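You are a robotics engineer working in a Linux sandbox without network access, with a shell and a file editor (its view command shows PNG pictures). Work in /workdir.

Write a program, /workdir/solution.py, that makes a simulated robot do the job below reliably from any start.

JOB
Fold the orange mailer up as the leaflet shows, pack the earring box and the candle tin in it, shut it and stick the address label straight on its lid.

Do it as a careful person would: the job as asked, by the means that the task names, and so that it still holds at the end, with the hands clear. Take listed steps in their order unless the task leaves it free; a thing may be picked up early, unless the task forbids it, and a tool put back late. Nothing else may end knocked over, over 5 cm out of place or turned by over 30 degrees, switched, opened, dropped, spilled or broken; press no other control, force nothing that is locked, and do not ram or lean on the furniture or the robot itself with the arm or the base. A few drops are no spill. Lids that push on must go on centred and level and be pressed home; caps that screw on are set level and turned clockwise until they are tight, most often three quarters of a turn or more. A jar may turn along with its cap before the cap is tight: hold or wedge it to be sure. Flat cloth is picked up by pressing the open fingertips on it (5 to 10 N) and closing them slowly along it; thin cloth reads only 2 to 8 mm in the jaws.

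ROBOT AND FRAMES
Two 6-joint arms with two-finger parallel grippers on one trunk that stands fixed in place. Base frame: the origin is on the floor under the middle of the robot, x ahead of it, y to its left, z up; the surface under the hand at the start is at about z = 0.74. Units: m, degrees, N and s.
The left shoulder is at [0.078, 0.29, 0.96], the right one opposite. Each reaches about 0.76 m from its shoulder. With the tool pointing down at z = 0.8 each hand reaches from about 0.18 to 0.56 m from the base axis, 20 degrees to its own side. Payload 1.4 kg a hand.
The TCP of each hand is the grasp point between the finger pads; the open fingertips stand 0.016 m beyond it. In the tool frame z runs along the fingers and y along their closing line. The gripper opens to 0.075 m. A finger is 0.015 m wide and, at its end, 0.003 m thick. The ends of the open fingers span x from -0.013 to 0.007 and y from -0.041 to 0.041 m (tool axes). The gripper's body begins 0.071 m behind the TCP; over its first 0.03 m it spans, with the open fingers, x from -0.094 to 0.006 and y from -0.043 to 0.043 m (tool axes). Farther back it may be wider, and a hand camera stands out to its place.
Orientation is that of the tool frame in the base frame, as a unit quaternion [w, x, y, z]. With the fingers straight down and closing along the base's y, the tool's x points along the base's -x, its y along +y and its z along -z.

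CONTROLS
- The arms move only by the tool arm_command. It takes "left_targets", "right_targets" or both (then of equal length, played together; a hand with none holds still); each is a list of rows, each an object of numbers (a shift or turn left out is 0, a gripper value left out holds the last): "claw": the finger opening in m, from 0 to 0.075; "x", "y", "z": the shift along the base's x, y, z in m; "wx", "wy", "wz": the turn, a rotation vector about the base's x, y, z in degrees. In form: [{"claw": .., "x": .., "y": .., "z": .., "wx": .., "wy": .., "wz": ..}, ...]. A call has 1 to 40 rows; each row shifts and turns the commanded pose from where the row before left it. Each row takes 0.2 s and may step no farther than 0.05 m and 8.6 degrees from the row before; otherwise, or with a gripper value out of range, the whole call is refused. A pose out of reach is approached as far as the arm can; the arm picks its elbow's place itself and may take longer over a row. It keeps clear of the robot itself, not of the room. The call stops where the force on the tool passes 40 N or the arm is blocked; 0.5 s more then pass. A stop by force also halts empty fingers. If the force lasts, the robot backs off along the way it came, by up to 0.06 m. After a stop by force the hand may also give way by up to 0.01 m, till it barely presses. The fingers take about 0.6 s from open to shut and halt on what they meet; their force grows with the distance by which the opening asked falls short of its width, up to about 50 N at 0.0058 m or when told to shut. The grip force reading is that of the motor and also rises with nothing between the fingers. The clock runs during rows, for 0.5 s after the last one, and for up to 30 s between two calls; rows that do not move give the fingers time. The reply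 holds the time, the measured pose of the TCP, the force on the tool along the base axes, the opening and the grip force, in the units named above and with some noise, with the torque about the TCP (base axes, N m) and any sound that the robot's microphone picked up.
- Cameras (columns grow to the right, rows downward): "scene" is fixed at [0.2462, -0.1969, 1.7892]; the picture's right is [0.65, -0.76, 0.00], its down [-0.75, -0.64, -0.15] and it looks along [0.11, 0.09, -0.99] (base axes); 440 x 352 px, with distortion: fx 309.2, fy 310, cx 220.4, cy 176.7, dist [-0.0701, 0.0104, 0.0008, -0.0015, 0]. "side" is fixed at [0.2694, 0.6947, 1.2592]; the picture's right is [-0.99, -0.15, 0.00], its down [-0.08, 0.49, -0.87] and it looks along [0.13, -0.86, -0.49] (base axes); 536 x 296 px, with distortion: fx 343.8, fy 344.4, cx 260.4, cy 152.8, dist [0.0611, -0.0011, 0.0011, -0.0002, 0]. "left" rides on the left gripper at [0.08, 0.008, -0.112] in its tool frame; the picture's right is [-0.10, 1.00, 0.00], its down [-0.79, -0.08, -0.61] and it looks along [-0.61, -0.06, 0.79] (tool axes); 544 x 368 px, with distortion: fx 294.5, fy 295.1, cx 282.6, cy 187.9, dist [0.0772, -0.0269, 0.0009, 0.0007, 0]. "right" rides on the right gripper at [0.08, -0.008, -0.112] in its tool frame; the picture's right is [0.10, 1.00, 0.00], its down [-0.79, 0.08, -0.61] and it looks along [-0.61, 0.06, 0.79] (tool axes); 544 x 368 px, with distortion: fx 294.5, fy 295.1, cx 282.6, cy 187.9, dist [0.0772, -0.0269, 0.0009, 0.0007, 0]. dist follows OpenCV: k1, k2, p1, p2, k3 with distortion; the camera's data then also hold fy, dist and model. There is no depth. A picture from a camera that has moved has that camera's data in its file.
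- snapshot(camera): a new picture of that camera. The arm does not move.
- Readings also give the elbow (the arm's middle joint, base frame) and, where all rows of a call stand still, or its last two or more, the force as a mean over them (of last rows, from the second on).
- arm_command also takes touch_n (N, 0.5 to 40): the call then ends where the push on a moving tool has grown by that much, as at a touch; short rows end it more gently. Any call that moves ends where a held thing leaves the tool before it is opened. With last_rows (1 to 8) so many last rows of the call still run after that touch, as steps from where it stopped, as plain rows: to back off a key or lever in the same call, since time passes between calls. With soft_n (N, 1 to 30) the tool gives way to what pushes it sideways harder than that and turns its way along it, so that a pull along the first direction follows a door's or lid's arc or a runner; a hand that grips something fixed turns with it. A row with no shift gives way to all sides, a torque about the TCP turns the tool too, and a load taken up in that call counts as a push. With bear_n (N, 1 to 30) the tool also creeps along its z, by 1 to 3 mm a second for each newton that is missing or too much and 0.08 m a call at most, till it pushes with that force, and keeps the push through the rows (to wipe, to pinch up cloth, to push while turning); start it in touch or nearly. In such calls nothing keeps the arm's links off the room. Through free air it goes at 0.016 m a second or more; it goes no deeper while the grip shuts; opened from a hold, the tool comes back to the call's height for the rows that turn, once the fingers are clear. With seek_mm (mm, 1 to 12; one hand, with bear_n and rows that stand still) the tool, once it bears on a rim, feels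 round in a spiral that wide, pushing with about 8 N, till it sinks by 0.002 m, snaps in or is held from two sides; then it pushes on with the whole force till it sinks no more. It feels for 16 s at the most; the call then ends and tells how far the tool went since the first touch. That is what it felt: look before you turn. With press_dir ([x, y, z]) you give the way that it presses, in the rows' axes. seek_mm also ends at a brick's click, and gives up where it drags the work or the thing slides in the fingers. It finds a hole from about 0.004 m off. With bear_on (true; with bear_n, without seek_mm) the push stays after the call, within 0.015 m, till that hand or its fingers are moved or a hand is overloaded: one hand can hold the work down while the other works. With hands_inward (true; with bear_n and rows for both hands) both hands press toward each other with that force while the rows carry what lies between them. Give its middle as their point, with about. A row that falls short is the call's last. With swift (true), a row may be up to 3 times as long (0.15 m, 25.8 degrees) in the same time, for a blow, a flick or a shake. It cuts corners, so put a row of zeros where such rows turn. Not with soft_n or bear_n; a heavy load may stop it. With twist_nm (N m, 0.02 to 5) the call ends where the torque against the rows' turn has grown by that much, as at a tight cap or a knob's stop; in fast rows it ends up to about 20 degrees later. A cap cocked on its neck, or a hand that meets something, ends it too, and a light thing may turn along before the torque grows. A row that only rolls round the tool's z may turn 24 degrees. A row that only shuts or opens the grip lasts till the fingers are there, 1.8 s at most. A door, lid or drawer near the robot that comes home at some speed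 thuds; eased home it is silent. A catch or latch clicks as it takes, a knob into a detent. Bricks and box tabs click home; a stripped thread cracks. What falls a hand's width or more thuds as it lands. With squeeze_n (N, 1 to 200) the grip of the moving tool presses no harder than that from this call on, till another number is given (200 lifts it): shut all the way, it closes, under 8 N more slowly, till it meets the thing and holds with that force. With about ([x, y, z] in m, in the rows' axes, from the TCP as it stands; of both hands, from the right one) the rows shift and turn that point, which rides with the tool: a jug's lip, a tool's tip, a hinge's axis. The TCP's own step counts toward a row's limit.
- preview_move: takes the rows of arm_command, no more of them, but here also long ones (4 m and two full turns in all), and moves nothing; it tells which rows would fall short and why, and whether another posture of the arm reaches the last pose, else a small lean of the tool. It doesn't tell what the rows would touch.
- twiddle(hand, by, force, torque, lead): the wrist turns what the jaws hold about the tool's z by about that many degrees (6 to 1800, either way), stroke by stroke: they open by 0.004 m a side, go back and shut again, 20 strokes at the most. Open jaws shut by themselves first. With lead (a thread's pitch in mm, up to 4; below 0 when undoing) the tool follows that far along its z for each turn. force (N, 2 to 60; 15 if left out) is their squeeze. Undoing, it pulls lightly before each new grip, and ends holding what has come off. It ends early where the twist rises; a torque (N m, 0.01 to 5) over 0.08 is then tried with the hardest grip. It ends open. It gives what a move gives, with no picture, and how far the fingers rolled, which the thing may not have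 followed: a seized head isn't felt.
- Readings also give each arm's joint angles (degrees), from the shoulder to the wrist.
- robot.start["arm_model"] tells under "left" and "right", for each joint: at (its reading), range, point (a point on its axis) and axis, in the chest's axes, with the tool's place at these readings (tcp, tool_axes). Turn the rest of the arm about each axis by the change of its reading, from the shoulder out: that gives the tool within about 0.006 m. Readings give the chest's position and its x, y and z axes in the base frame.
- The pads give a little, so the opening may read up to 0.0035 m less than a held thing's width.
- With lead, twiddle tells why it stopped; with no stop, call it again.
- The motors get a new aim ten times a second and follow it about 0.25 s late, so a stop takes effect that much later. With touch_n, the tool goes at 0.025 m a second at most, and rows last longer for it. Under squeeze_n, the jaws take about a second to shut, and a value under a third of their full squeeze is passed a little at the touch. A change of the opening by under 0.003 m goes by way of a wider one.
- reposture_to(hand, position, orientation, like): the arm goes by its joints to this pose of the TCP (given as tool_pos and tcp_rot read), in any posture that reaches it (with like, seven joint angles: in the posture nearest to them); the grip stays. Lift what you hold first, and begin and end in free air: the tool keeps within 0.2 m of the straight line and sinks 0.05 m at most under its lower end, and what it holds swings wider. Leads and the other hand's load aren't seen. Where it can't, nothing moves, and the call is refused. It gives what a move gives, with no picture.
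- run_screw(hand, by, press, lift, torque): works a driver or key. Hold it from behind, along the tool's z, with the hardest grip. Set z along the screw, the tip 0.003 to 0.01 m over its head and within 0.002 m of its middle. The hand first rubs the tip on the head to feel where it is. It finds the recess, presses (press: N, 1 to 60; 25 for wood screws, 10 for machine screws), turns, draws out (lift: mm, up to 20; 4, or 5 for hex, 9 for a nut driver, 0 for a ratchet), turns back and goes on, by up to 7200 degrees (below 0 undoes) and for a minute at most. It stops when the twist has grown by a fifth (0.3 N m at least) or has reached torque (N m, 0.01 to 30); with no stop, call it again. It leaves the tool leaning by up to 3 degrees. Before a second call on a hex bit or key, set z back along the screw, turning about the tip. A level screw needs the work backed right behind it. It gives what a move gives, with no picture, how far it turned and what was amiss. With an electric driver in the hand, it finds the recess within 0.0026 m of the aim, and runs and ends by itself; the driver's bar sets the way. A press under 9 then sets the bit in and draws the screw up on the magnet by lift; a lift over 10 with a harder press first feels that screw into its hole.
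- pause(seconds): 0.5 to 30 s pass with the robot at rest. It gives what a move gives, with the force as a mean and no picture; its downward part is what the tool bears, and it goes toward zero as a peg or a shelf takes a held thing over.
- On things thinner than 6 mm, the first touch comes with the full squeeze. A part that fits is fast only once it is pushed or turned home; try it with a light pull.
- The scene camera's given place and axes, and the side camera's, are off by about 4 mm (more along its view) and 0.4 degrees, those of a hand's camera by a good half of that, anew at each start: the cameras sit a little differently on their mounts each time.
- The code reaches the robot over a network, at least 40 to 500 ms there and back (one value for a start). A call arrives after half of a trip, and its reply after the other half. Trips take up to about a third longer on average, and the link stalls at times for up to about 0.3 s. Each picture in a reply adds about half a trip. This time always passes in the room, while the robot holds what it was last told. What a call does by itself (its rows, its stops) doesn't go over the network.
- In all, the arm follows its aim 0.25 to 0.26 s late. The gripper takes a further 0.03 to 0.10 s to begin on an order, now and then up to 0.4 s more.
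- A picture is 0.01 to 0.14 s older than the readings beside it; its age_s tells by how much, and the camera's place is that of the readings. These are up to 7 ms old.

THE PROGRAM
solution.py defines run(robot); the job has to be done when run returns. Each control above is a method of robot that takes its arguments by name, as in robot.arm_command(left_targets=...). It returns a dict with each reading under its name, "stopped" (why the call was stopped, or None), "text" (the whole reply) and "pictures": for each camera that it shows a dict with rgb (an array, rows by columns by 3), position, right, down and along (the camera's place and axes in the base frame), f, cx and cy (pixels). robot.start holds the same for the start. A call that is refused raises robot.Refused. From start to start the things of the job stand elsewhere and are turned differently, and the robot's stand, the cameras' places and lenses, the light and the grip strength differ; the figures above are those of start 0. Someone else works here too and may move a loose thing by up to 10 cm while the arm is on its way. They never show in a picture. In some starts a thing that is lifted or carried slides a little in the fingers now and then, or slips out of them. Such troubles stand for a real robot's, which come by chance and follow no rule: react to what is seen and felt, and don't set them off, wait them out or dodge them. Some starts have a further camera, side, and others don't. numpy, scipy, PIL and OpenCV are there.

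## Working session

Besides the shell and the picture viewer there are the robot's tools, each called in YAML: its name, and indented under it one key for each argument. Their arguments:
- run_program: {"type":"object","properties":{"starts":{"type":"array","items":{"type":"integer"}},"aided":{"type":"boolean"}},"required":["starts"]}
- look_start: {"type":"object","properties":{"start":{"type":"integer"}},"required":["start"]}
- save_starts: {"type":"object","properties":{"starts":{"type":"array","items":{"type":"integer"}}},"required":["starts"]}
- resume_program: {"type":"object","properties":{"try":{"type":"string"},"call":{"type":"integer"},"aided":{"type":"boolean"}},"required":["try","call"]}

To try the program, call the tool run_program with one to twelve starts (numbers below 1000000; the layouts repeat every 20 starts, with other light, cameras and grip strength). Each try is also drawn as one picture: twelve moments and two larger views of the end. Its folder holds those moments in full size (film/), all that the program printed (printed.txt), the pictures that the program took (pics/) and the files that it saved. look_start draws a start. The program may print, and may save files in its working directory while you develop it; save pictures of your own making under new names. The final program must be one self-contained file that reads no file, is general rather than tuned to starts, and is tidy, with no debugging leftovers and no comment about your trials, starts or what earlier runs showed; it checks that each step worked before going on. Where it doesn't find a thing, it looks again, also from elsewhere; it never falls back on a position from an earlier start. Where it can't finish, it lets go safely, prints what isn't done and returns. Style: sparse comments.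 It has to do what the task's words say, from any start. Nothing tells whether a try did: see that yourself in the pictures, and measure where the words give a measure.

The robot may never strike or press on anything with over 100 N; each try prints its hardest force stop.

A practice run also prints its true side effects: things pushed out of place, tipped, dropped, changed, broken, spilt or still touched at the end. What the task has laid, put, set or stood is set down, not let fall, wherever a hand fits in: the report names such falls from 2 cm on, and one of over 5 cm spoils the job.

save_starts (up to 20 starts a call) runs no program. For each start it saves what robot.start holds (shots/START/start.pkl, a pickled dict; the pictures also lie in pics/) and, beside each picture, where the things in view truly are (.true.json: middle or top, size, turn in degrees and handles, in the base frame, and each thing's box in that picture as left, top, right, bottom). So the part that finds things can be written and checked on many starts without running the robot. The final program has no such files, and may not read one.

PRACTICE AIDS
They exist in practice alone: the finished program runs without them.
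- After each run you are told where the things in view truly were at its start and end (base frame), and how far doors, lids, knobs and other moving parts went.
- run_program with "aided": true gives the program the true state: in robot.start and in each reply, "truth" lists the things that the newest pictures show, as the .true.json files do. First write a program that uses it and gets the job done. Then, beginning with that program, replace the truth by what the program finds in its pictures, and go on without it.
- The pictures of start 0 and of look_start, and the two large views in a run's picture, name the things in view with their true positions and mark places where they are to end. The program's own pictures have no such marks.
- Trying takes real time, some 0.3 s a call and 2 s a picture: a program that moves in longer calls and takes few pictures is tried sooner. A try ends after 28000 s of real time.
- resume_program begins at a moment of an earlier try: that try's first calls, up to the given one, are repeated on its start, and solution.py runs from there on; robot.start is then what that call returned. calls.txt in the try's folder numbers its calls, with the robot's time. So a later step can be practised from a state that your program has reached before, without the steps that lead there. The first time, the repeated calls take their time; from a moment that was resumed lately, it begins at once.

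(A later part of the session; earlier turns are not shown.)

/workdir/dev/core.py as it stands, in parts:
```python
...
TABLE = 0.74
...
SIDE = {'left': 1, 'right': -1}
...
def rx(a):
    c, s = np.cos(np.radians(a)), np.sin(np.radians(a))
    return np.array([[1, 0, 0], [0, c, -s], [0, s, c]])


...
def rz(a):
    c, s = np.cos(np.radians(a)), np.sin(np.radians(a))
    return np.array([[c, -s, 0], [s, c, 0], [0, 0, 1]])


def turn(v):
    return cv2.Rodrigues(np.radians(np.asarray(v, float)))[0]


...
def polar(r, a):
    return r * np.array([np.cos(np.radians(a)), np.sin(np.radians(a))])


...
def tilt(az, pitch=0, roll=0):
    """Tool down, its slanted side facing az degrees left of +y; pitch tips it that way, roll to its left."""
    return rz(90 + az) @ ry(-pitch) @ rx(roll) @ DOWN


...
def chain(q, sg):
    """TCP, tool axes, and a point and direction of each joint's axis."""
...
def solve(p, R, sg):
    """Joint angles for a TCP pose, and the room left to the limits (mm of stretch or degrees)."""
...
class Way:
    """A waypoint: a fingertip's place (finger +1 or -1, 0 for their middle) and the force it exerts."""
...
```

resume_program:
  try: "015_start17"
  call: 6
  aided: true

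```text
start 17: the program ran to its end; ended at 75 s after 40 calls; force stops 0; side effects: order box front is still touched; order box back is still touched; picture: runs/020_start17/film.png
truly, at the start (base frame, m): orange mailer middle [0.376, -0.01, 0.741], turned -97.0 degrees; earring box middle [0.351, 0.301, 0.748], turned -130.0 degrees; orange mailer inside top [0.38, -0.011, 0.743], turned -97.0 degrees; candle tin middle [0.451, 0.268, 0.748], turned -139.0 degrees; address label middle [0.388, -0.325, 0.815], turned -88.0 degrees; orange mailer right front ear middle [0.285, -0.102, 0.741], turned to -0.0 degrees (shut 90.0, open 0.0); orange mailer front wall middle [0.296, 0.0, 0.741], turned to 0.0 degrees (shut 90.0, open 0.0); orange mailer right outer wall middle [0.362, -0.122, 0.741], turned to -0.0 degrees (shut 90.0, open 0.0); orange mailer right wall top middle [0.358, -0.154, 0.741], turned to -0.0 degrees (shut 90.0, open 0.0); orange mailer right inner wall middle [0.354, -0.185, 0.741], turned to -0.0 degrees (shut 90.0, open 0.0); orange mailer left inner wall middle [0.398, 0.165, 0.741], turned to -0.0 degrees (shut 90.0, open 0.0); orange mailer left wall top middle [0.394, 0.134, 0.741], turned to -0.0 degrees (shut 90.0, open 0.0); orange mailer left front ear middle [0.31, 0.101, 0.741], turned to -0.0 degrees (shut 90.0, open 0.0); orange mailer left outer wall middle [0.39, 0.102, 0.741], turned to -0.0 degrees (shut 90.0, open 0.0); orange mailer right back ear middle [0.442, -0.121, 0.741], turned to 0.0 degrees (shut 90.0, open 0.0); orange mailer back wall middle [0.456, -0.02, 0.741], turned to -0.0 degrees (shut 90.0, open 0.0)
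truly, at the end (base frame, m): orange mailer middle [0.376, -0.022, 0.784], turned -24.0 degrees; earring box middle [0.351, 0.301, 0.748], turned -130.0 degrees; orange mailer inside top [0.378, -0.019, 0.781], turned -24.0 degrees; candle tin middle [0.451, 0.268, 0.748], turned -139.0 degrees; address label middle [0.388, -0.325, 0.815], turned -88.0 degrees; orange mailer back wall middle [0.4, 0.032, 0.742], turned to 53.5 degrees (shut 90.0, open 0.0); orange mailer front wall middle [0.358, -0.063, 0.85], turned to 5.5 degrees (shut 90.0, open 0.0); orange mailer lid middle [0.433, 0.104, 0.742], turned to 0.6 degrees (shut 90.0, open 0.0); orange mailer right front ear middle [0.452, -0.105, 0.849], turned to 0.2 degrees (shut 90.0, open 0.0); orange mailer left back ear middle [0.306, 0.072, 0.742], turned to 0.2 degrees (shut 90.0, open 0.0); orange mailer left lid wing middle [0.348, 0.142, 0.742], turned to 0.3 degrees (shut 90.0, open 0.0); orange mailer right back ear middle [0.493, -0.011, 0.742], turned to 0.3 degrees (shut 90.0, open 0.0); orange mailer right lid wing middle [0.518, 0.066, 0.742], turned to 0.2 degrees (shut 90.0, open 0.0); orange mailer tuck flap middle [0.463, 0.172, 0.742], turned to 0.2 degrees (shut 90.0, open 0.0); orange mailer left outer wall middle [0.274, 0.023, 0.784], turned to 0.1 degrees (shut 90.0, open 0.0); orange mailer left front ear middle [0.265, -0.021, 0.849], turned to 0.1 degrees (shut 90.0, open 0.0)
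truly, parts that move: orange mailer right front ear turns from 90 (shut) to 0 (open) degrees: -0 at the start, -0 to 0.2 on the way, 0.2 at the end; orange mailer front wall turns from 90 (shut) to 0 (open) degrees: 0 at the start, 0 to 6.9 on the way, 5.5 at the end; orange mailer right outer wall turns from 90 (shut) to 0 (open) degrees: -0 at the start, -0 to 0.5 on the way, 0.4 at the end; orange mailer right wall top turns from 90 (shut) to 0 (open) degrees: -0 at the start, -0 to -0 on the way, -0 at the end; orange mailer right inner wall turns from 90 (shut) to 0 (open) degrees: -0 at the start, -0 to -0 on the way, -0 at the end; orange mailer left inner wall turns from 90 (shut) to 0 (open) degrees: -0 at the start, -0 to -0 on the way, 0 at the end; orange mailer left wall top turns from 90 (shut) to 0 (open) degrees: -0 at the start, -0 to -0 on the way, 0 at the end; orange mailer left front ear turns from 90 (shut) to 0 (open) degrees: -0 at the start, -0 to 0.1 on the way, 0.1 at the end
   8 SEE | [-18  16   2] y-27 t0 
8 8 (-110.3 -3.5|-7.7 1.0|0.1 0.0) (-109.6 -1.8|-6.3 -2.3|1.0 0.0) (-109.6 1.2|-5.8 -2.2|3.8 0.0) (-109.3 2.2|-6.4 -3.0|5.0 0.0) (-109.0 3.6|-6.4 -3.0|5.9 0.0) (-70.8 18.5|-0.7 -1.4|0.4 0.0) rest | [0 0 2] y+1 t0 
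5 10 (-108.8 -3.1|-8.9 0.7|0.7 0.0) (-106.9 -0.8|-5.6 -2.0|2.0 0.1) (-105.9 1.4|-6.3 -2.5|3.5 0.1) (-105.3 3.1|-7.2 -2.6|5.0 0.1) (-104.9 5.2|-6.6 -3.1|6.9 0.1) (-61.5 20.1|-0.8 -1.0|0.4 0.1) rest | [0 1 2] y+2 t0 
14 8 (-109.4 -2.4|-7.1 0.9|0.2 0.0) (-108.6 -0.4|-4.9 -2.3|1.3 0.0) (-74.0 15.2|-0.8 -0.9|0.9 0.0) rest | [0 1 2] y+0 t0 
(-109.6 -3.3|-7.4 0.4|0.8 -0.0)
3 (-108.6 9.4|-5.0 -1.9|0.9 4.3) 4
6 (-108.1 16.7|-6.5 -1.9|1.9 6.4) 6
10 (-106.5 27.3|-5.4 -1.7|3.3 9.5) 10
15 (-104.2 38.6|-4.8 -1.9|4.7 13.0) 13
20 (-100.3 51.3|-4.4 -1.6|5.7 17.3) 18
30 (-89.7 75.4|-4.6 -1.3|5.8 26.6) 27
40 (-75.1 96.8|-6.1 0.6|5.8 36.1) 37
50 (-59.1 112.9|-6.5 1.0|5.7 44.3) 45
60 (-39.5 126.9|-5.7 1.5|5.5 53.5) 54
   46 SEE | [-1 22 44] y+0 t54 bw=54 fw=6
```

```bash
cd /workdir
cat > dev/card.py <<'E'
from core import *

# ---------------------------------------------------------------- the mailer (mm; x right, y toward the lid)

CARD = 3.0


def _both(half):
    return half + [(-x, y) for x, y in half[::-1]]


def _panels():
    """name: (parent, a point of its crease, the crease's axis, outline in the flat blank)"""
    ear = [(79.8, 55), (124.5, 55), (127, 57.5), (127, 91), (103, 105), (79.8, 107)]
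    panels = {
        'base': (None, (0, 0), (0, 0), _both([(83.2, -51.5), (83.2, 51.5)])),
        'front': ('base', (0, -51.5), (-1, 0),
                  _both([(2, -98.7), (7.5, -101.5), (11, -109.5), (79.8, -109.5), (79.8, -51.5)])),
        'back': ('base', (0, 51.5), (1, 0), _both([(79.8, 51.5), (79.8, 109.3)])),
        'lid': ('back', (0, 109.3), (1, 0), _both([(72, 109.3), (72, 209)])),
        'flap': ('lid', (0, 209), (1, 0), _both([(67, 209), (67, 243), (65.5, 250), (61, 256.5), (54, 260), (48, 261)])),
    }
    for s, end in ((1, '+'), (-1, '-')):
        for name, parent, x, outline in (
                ('outer', 'base', 83.2, [(83.2, -53), (141.2, -53), (141.2, 53), (83.2, 53)]),
                ('top', 'outer' + end, 141.2, [(141.2, -48.7), (148, -48.7), (148, 48.7), (141.2, 48.7)]),
                ('inner', 'top' + end, 148, [(148, -48.5), (204.5, -46), (204.5, -11), (207, -9), (207, 9), (204.5, 11),
                                             (204.5, 46), (148, 48.5)]),
                ('front ear', 'front', 79.8, [(x, -y) for x, y in ear[::-1]]),
                ('back ear', 'back', 79.8, ear),
                ('wing', 'lid', 72, [(72, 111), (80, 112.5), (88, 116), (97, 122.5), (105, 131), (113, 142), (121, 154),
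                                     (121, 185), (72, 201.5)])):
            panels[name + end] = parent, (s * x, 0), (0, -s), [(s * x, y) for x, y in outline[::s]]
    return {n: (p, np.r_[o, CARD / 2], np.r_[a, 0.0], np.c_[np.array(v), np.full(len(v), CARD / 2)])
            for n, (p, o, a, v) in panels.items()}


PANELS = _panels()


def fold(angles, R=np.eye(3), t=np.zeros(3)):
    """Each panel's rotation and shift from the flat blank, for these crease angles and this pose of the base."""
    frames = {'base': (R, t)}
    for name, (parent, origin, axis, _) in PANELS.items():
        if parent:
            Rp, tp = frames[parent]
            Rc = Rp @ turn(axis * angles.get(name, 0.0))
            frames[name] = Rc, tp + (Rp - Rc) @ origin
    return frames
E
cat > dev/coll.py <<'E'
"""Dev collision checks and drawings; everything in mm."""
from card import *
from scipy.spatial import ConvexHull
from PIL import Image
def prism(pts): 
    pts=np.array(pts,float); return pts
def cyl(a,b,r,n=10):
    a,b=np.array(a,float),np.array(b,float); d=(b-a)/np.linalg.norm(b-a); u=np.cross(d,[0.3,0.5,0.81]); u/=np.linalg.norm(u); v=np.cross(d,u)
    return np.array([e+r*(np.cos(t)*u+np.sin(t)*v) for e in (a,b) for t in np.arange(n)*2*np.pi/n])
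def box(x,y,z): return np.array([(a,b,c) for a in x for b in y for c in z],float)
FP=[(16,-7,5,2.5),(0,-18,6,5),(-22,-40,6,11),(-39,-60,6,18),(-53,-94,6,24),(-66,-94,6,25)]
def hand(o,sg):
    P={}
    for s in (1,-1):
        for k,(a,b) in enumerate(zip(FP,FP[1:])):
            P['f%+d%s'%(s,'t' if k==0 else str(k))]=np.array([(x,s*(o/2+y),z) for z,x0,x1,t in (a,b) for x in (x0,x1) for y in (0,t)],float)
    P['plate']=box((-94,6),(-43,43),(-88,-65)); P['cyl']=cyl((-44,0,-85),(-44,0,-190),31)
    P['cam']=box((76,104),(sg*8-14,sg*8+14),(-137,-109)); P['stick']=cyl((-15,0,-120),(80,sg*8,-123),6)
    return P
def arm(p,R,o,sg):
    """convex parts in the base frame (mm)"""
    q,room=solve(p,R,sg); _,_,J,A=chain(q,sg); J=J*1000
    P={n:v@R.T+p*1000 for n,v in hand(o*1000,sg).items()}
    P['j5']=cyl(J[4]-A[4]*sg*35,J[4]+A[4]*sg*90,32); P['j4']=cyl(J[3]-A[3]*40,J[3]+A[3]*40,35); P['wr']=cyl(J[3],J[4]+A[4]*sg*45,30)
    P['fore']=cyl(J[2],J[3],36); P['up']=cyl(J[1],J[2],36)
    return P,q,room
def dense(v,step=7):
    h=ConvexHull(v,qhull_options='QJ'); out=[]
    for t in h.simplices:
        a,b,c=v[t]; n=int(max(np.linalg.norm(a-b),np.linalg.norm(a-c),np.linalg.norm(b-c))/step)+1
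        u,w=np.mgrid[0:n+1,0:n+1].reshape(2,-1)/n; k=u+w<=1.0001; out.append(a+u[k,None]*(b-a)+w[k,None]*(c-a))
    return np.vstack(out)
def gjk(A,B):
    """distance between convex hulls by Gilbert iterations; negative = rough overlap"""
    v=A.mean(0)-B.mean(0); best=-1e9
    for _ in range(40):
        n=np.linalg.norm(v)
        if n<1e-3: break
        w=A[(A@v).argmin()]-B[(B@v).argmax()]; best=max(best,w@v/n)
        if n-best<0.5: break
        d=w-v; v=v+np.clip(-(v@d)/(d@d+1e-12),0,1)*d
    return best
def sheets(angles,R,t):
    F=fold(angles,R,t); return {n:np.vstack([(PANELS[n][3]+[0,0,z])@F[n][0].T+F[n][1] for z in (-1.5,1.5)]) for n in PANELS}
def near(A,B,lim,skip=()):
    out=[]
    for a,va in A.items():
        ca=va.mean(0); ra=np.linalg.norm(va-ca,axis=1).max()
        for b,vb in B.items():
            if any(a.startswith(x) and b.startswith(y) for x,y in skip): continue
            cb=vb.mean(0)
            if np.linalg.norm(ca-cb)-ra-np.linalg.norm(vb-cb,axis=1).max()>lim: continue
            d=gjk(va,vb)
            if d<lim: out.append((round(d),a,b))
    return sorted(out)
SLAB={'slab':box((-150,135),(-450,450),(850,895))}
def check(ways,card=None,tag='',lim=10,extra=None):
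    """ways: hand -> Way; card: sheets. Prints what is close."""
    parts={};msg=[]
    for h,w in ways.items():
        parts[h],q,room=arm(w.p,w.R,w.claw,SIDE[h]); P=parts[h]
        if room<15: msg.append('%s room %.0f q=%s'%(h[0],room,q.round()))
        low=min((v[:,2].min()-740,n) for n,v in P.items() if not n.endswith('t') and n[0]!='f' or n=='fore')
        if low[0]<20: msg.append('%s %s z=%.0f'%(h[0],low[1],low[0]))
        for o in (card,SLAB,extra):
            if o:
                hit=near({n:v for n,v in P.items() if not(n[0]=='f' and n.endswith('t')) and not (o is SLAB and n=='up')},o,lim if o is not card else lim/2)
                if hit: msg.append('%s %s'%(h[0],hit[:3]))
    if len(parts)==2:
        hit=near(parts['left'],parts['right'],lim+15)
        if hit: msg.append('arms %s'%hit[:2])
    if msg: print(tag,'; '.join(msg))
    return parts
def draw(parts,card,o,M,views=((90,0),(0,0),(0,90)),sc=0.9,size=380):
    ims=[]
    for az,el in views:
        V=(M@rz(az)@rx(90-el)).T; im=np.full((size,size,3),255,np.uint8); items=[]
        for col,P in [((90,130,220),parts.get('left',{})),((110,190,110),parts.get('right',{})),((240,140,60),card or {}),((200,200,200),SLAB)]:
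            for v in P.values():
                u=(v-o*1000)@V.T; items.append((u[:,2].mean(),col,cv2.convexHull(np.c_[size/2+sc*u[:,0],size*(0.85 if el<60 else 0.55)-sc*u[:,1]].astype(np.int32))))
        for _,col,hull in sorted(items,key=lambda x:x[0]):
            ov=im.copy(); cv2.fillPoly(ov,[hull],col); im=cv2.addWeighted(ov,0.6,im,0.4,0); cv2.polylines(im,[hull],True,(0,0,0),1)
        ims.append(im)
    return np.hstack(ims)
class Sim:
    def __init__(s,cx,cy,yaw): s.o=np.array([cx,cy,TABLE]); s.M=rz(yaw); s.ims=[]
    def W(s,p,R,claw=2,finger=0): return Way(s.o+s.M@np.array(p,float)/1000,s.M@R,claw/1000,finger)
    def card(s,angles,R=np.eye(3),t=np.zeros(3)): return sheets(angles,s.M@R,s.o*1000+s.M@t)
    def at(s,left=None,right=None,angles={},pose=(),tag='',show=False,**k):
        c=s.card(angles,*pose); P=check({h:s.W(*w) for h,w in (('left',left),('right',right)) if w},c,tag,**k)
        if show: s.ims.append(draw(P,c,s.o,s.M))
    def save(s): Image.fromarray(np.vstack(s.ims)).save('/workdir/v/a.png')
def tipped(a):
    R=rx(-a); o=np.array([0,51.5,1.5]); return R,o-R@o
E
cd dev; cat > d1.py <<'E'
from coll import *
S=Sim(0.367,-0.044,-27)
for a in (0,30,60,90,105,120):
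    y,z=polar(np.interp(a,(50,100),(158,142)),a+2*(a>0))
    S.at(left=((-10,100,3),tilt(-110,10,-45)),right=((25,51.5-y,z),tilt(-90,0,np.interp(a,(50,120),(8,45))),np.interp(a,(50,100),(50,25)),-1),angles={'back':a,'front':6*(a>0)},pose=tipped(a),tag=a,show=a in(60,120))
S.save()
E
python d1.py
```

```text
0 l [(4, 'f+11', 'back'), (5, 'f+11', 'lid')]
30 l [(4, 'f+11', 'back'), (5, 'f+11', 'lid')]
60 l [(4, 'f+11', 'back'), (5, 'f+11', 'lid')]
90 l [(4, 'f+11', 'back'), (5, 'f+11', 'lid')]; r [(4, 'f-11', 'front')]
105 l [(4, 'f+11', 'back'), (5, 'f+11', 'lid')]
120 l [(-16, 'plate', 'front'), (0, 'f-13', 'base'), (0, 'f-14', 'base')]; arms [(6, 'plate', 'f-1t'), (18, 'plate', 'f-11')]
```

View /workdir/v/a.png

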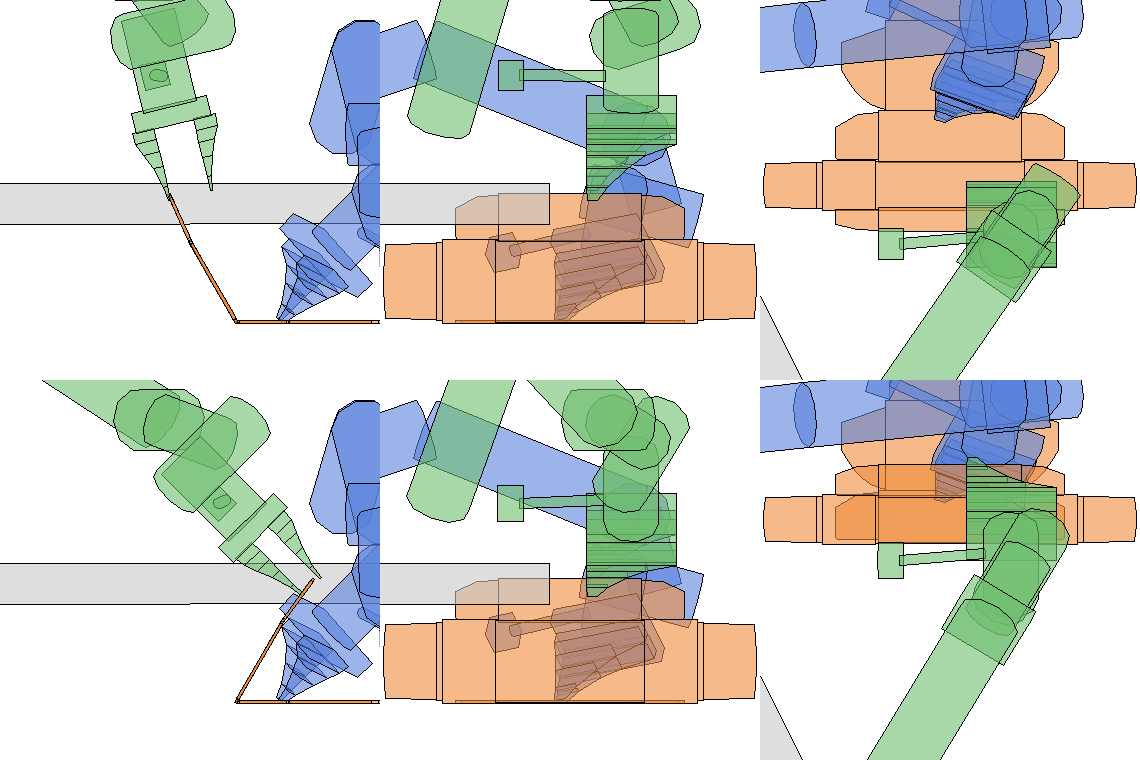

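```bash
cd /workdir; ls; ls dev
```

```text
dev
pics
runs
shots
solution.py
start0
v
__pycache__
card.py
coll.py
core.py
d1.py
d17.pkl
kin.py
lab.py
lab2.py
lab3.py
m.py
t1.py
t2.py
t3.py
t4.py
t5.py
t6.py
t7.py
t8.py
t9.py
tools.py
```

```bash
cd /workdir; cat dev/core.py
```

```text
import numpy as np
import cv2
from scipy.spatial.transform import Rotation

TABLE = 0.74
HANDS = ('left', 'right')
SIDE = {'left': 1, 'right': -1}


class Trouble(Exception):
    pass


# ---------------------------------------------------------------- geometry

def rx(a):
    c, s = np.cos(np.radians(a)), np.sin(np.radians(a))
    return np.array([[1, 0, 0], [0, c, -s], [0, s, c]])


def ry(a):
    c, s = np.cos(np.radians(a)), np.sin(np.radians(a))
    return np.array([[c, 0, s], [0, 1, 0], [-s, 0, c]])


def rz(a):
    c, s = np.cos(np.radians(a)), np.sin(np.radians(a))
    return np.array([[c, -s, 0], [s, c, 0], [0, 0, 1]])


def turn(v):
    return cv2.Rodrigues(np.radians(np.asarray(v, float)))[0]


def unturn(R):
    return np.degrees(Rotation.from_matrix(R).as_rotvec())


def wrap(a):
    return (a + 180) % 360 - 180


def polar(r, a):
    return r * np.array([np.cos(np.radians(a)), np.sin(np.radians(a))])


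DOWN = np.diag([-1.0, 1.0, -1.0])


def tilt(az, pitch=0, roll=0):
    """Tool down, its slanted side facing az degrees left of +y; pitch tips it that way, roll to its left."""
    return rz(90 + az) @ ry(-pitch) @ rx(roll) @ DOWN


# ---------------------------------------------------------------- arms

LIMITS = np.array([[-148, 173], [-88, 118], [2, 175], [-88, 88], [2, 178], [-118, 118]], float)
STIFFNESS = np.array([85, 85, 85, 15, 15, 12.0])
DEAD_BAND = np.array([0.27, 0.75, 0.46, 0.42, 0.42, 0.42])
UPPER, FORE, WRIST, BEND = 0.264, 0.2525, 0.0744, 13.65
FLANGE = np.array([0.044, 0, 0.1663])
TIP = np.array([-0.001, 0, 0.016])


def chain(q, sg):
    """TCP, tool axes, and a point and direction of each joint's axis."""
    o = np.array([0.06, sg * 0.3, 0.9609])
    R = rz(-sg * q[0])
    points, axes = [o], [np.array([0, 0, -sg * 1.0])]
    for step, angle in (((0.02, 0, 0), q[1]), ((0, 0, UPPER), q[2] - BEND), ((0, 0, FORE), q[3] + BEND)):
        o = o + R @ step
        points.append(o)
        axes.append(R[:, 1])
        R = R @ ry(angle)
    o = o + WRIST * R[:, 2]
    axes.append(-sg * R[:, 0])
    R = R @ rx(-sg * (q[4] - 90))
    axes.append(-sg * R[:, 2])
    R = R @ rz(-sg * q[5])
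    return o + R @ FLANGE, R, np.array(points + [o, o]), np.array(axes)


def solve(p, R, sg):
    """Joint angles for a TCP pose, and the room left to the limits (mm of stretch or degrees)."""
    w = p - R @ FLANGE - [0.06, sg * 0.3, 0.9609]
    az = np.degrees(np.arctan2(w[1], w[0]))
    M = rz(-az) @ R
    pitch = np.arctan2(M[0, 2], M[2, 2]) % (2 * np.pi)
    r = np.hypot(w[0], w[1]) - 0.02 - WRIST * np.sin(pitch)
    z = w[2] - WRIST * np.cos(pitch)
    e = np.arccos(np.clip((r * r + z * z - UPPER ** 2 - FORE ** 2) / (2 * UPPER * FORE), -1, 1))
    q2 = np.degrees(np.arctan2(r, z) - np.arctan2(FORE * np.sin(e), UPPER + FORE * np.cos(e)))
    q3 = np.degrees(e) + BEND
    q = np.array([-sg * az, q2, q3, np.degrees(pitch) - q2 - q3,
                  90 + sg * np.degrees(np.arcsin(np.clip(M[1, 2], -1, 1))),
                  -sg * np.degrees(np.arctan2(M[1, 0], M[1, 1]))])
    room = min((q - LIMITS[:, 0]).min(), (LIMITS[:, 1] - q).min(), 1000 * (UPPER + FORE - np.hypot(r, z)))
    return q, room


class Way:
    """A waypoint: a fingertip's place (finger +1 or -1, 0 for their middle) and the force it exerts."""

    def __init__(self, tip, R, claw, finger=0, force=(0, 0, 0), speed=0.15):
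        self.R, self.claw, self.speed = R, claw, speed
        self.force = np.asarray(force, float)
        self.tip = np.asarray(tip, float)
        self.p = self.tip - R @ (TIP + [0, finger * claw / 2, 0])


class Arm:
    def __init__(self, name, reply):
        self.name, self.sg = name, SIDE[name]
        self.offset = np.zeros(6)
        self.bias = np.zeros(6)
        self.drag = np.zeros(6)
        self.read(reply)
        self.claw = self.opening
        self.resync()

    def read(self, reply):
        w, x, y, z = reply[self.name + '_tcp_rot']
        self.seen = np.array(reply[self.name + '_tool_pos']), Rotation.from_quat([x, y, z, w]).as_matrix()
        self.q = solve(*self.seen, self.sg)[0]
        self.opening = reply[self.name + '_opening']
        self.force = np.array(reply.get(self.name + '_mean force', reply[self.name + '_wrist_force']))

    def resync(self):
        self.sent = self.seen
        self.aim = self.q.copy()
        self.push = np.zeros(3)
        self.drag[:] = 0

    def pose(self):
        return chain(self.q + self.offset, self.sg)[:2]

    def tip(self, finger=0):
        p, R = self.pose()
        return p + R @ (TIP + [0, finger * self.opening / 2, 0])

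    def aimed(self):
        return chain(self.aim + self.offset, self.sg)[:2]

    def give(self, q, force):
        """Joint deflections that make the fingertip exert this force."""
        p, R, points, axes = chain(q, self.sg)
        return np.degrees(np.cross(axes, p + R @ TIP - points) @ force / STIFFNESS)

    def steps(self, a, b):
        """How many rows the leg from state a to waypoint b needs."""
        p, R, force = a
        q = solve(b.p, b.R, self.sg)[0]
        sunk = np.linalg.norm(chain(q + self.give(q, b.force - force), self.sg)[0] - chain(q, self.sg)[0])
        far = np.linalg.norm(b.p - p) + sunk
        spin = np.linalg.norm(unturn(b.R @ R.T))
        return int(np.ceil(max(far / (0.2 * b.speed), spin / min(6.0, 1.0 + 45 * b.speed), 1) - 1e-6))

    def rows(self, p, R, force, claw):
        q = solve(p, R, self.sg)[0] - self.offset
        self.drag = np.clip(self.drag + (q - self.aim) / 0.08, -1, 1)
        self.aim, self.push, self.claw = q, force, claw
        p, R = chain(q + self.drag * DEAD_BAND - self.bias + self.give(q, force), self.sg)[:2]
        shift, spin = p - self.sent[0], unturn(R @ self.sent[1].T)
        scale = min(1, 0.049 / (np.linalg.norm(shift) + 1e-9), 8.5 / (np.linalg.norm(spin) + 1e-9))
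        shift, spin = shift * scale, spin * scale
        self.sent = self.sent[0] + shift, turn(spin) @ self.sent[1]
        row = dict(zip(('x', 'y', 'z', 'wx', 'wy', 'wz'), map(float, np.r_[shift, spin])))
        return dict(row, claw=float(np.clip(claw, 0, 0.075)))


class Rig:
    def __init__(self, robot):
        self.robot = robot
        self.arms = {h: Arm(h, robot.start) for h in HANDS}
        self.text = ''

    def call(self, control, **arguments):
        reply = getattr(self.robot, control)(**arguments)
        if 'left_tool_pos' in reply:
            for arm in self.arms.values():
                arm.read(reply)
        self.text += reply['text']
        return reply

    def move(self, paths, hold=0, **options):
        """Plays the hands' waypoints leg by leg together. Returns why it stopped early, or None."""
        self.text = ''
        arms = [self.arms[h] for h in paths]
        state = {a.name: (*a.aimed(), a.push) for a in arms}
        plan = {a.name: [] for a in arms}
        for leg in range(max(map(len, paths.values()))):
            ways = {a.name: paths[a.name][min(leg, len(paths[a.name]) - 1)] for a in arms}
            n = max(a.steps(state[a.name], ways[a.name]) for a in arms)
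            for a in arms:
                (p, R, force), w = state[a.name], ways[a.name]
                spin = unturn(w.R @ R.T)
                for t in np.arange(1, n + 1) / n:
                    plan[a.name].append((p + t * (w.p - p), turn(t * spin) @ R, force + t * (w.force - force), w.claw))
                state[a.name] = w.p, w.R, w.force
        for a in arms:
            plan[a.name] += plan[a.name][-1:] * hold
        for first in range(0, len(plan[arms[0].name]), 40):
            rows = {a.name + '_targets': [a.rows(*s) for s in plan[a.name][first:first + 40]] for a in arms}
            reply = self.call('arm_command', **rows, **options)
            if reply['stopped'] or 'out of reach' in reply['text']:
                for a in arms:
                    a.resync()
                return reply['stopped'] or 'out of reach'
        return None

    def settle(self, *hands, within=0.001):
        """Takes out what friction and sag have left, for hands in free air."""
        for _ in range(3):
            rows = {}
            for a in map(self.arms.get, hands):
                (p, R), (p0, R0) = a.aimed(), a.pose()
                if np.linalg.norm(p - p0) < within:
                    continue
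                miss = a.aim - a.q
                moved = np.abs(a.drag) > 0.99
                a.bias = np.clip(a.bias - np.where(moved, miss, 0), -2, 2)
                a.drag = np.where(np.abs(miss) > 0.06, np.sign(miss), a.drag)
                rows[a.name + '_targets'] = [a.rows(p, R, a.push, a.claw)]
            if not rows:
                return
            self.call('arm_command', **rows)
```

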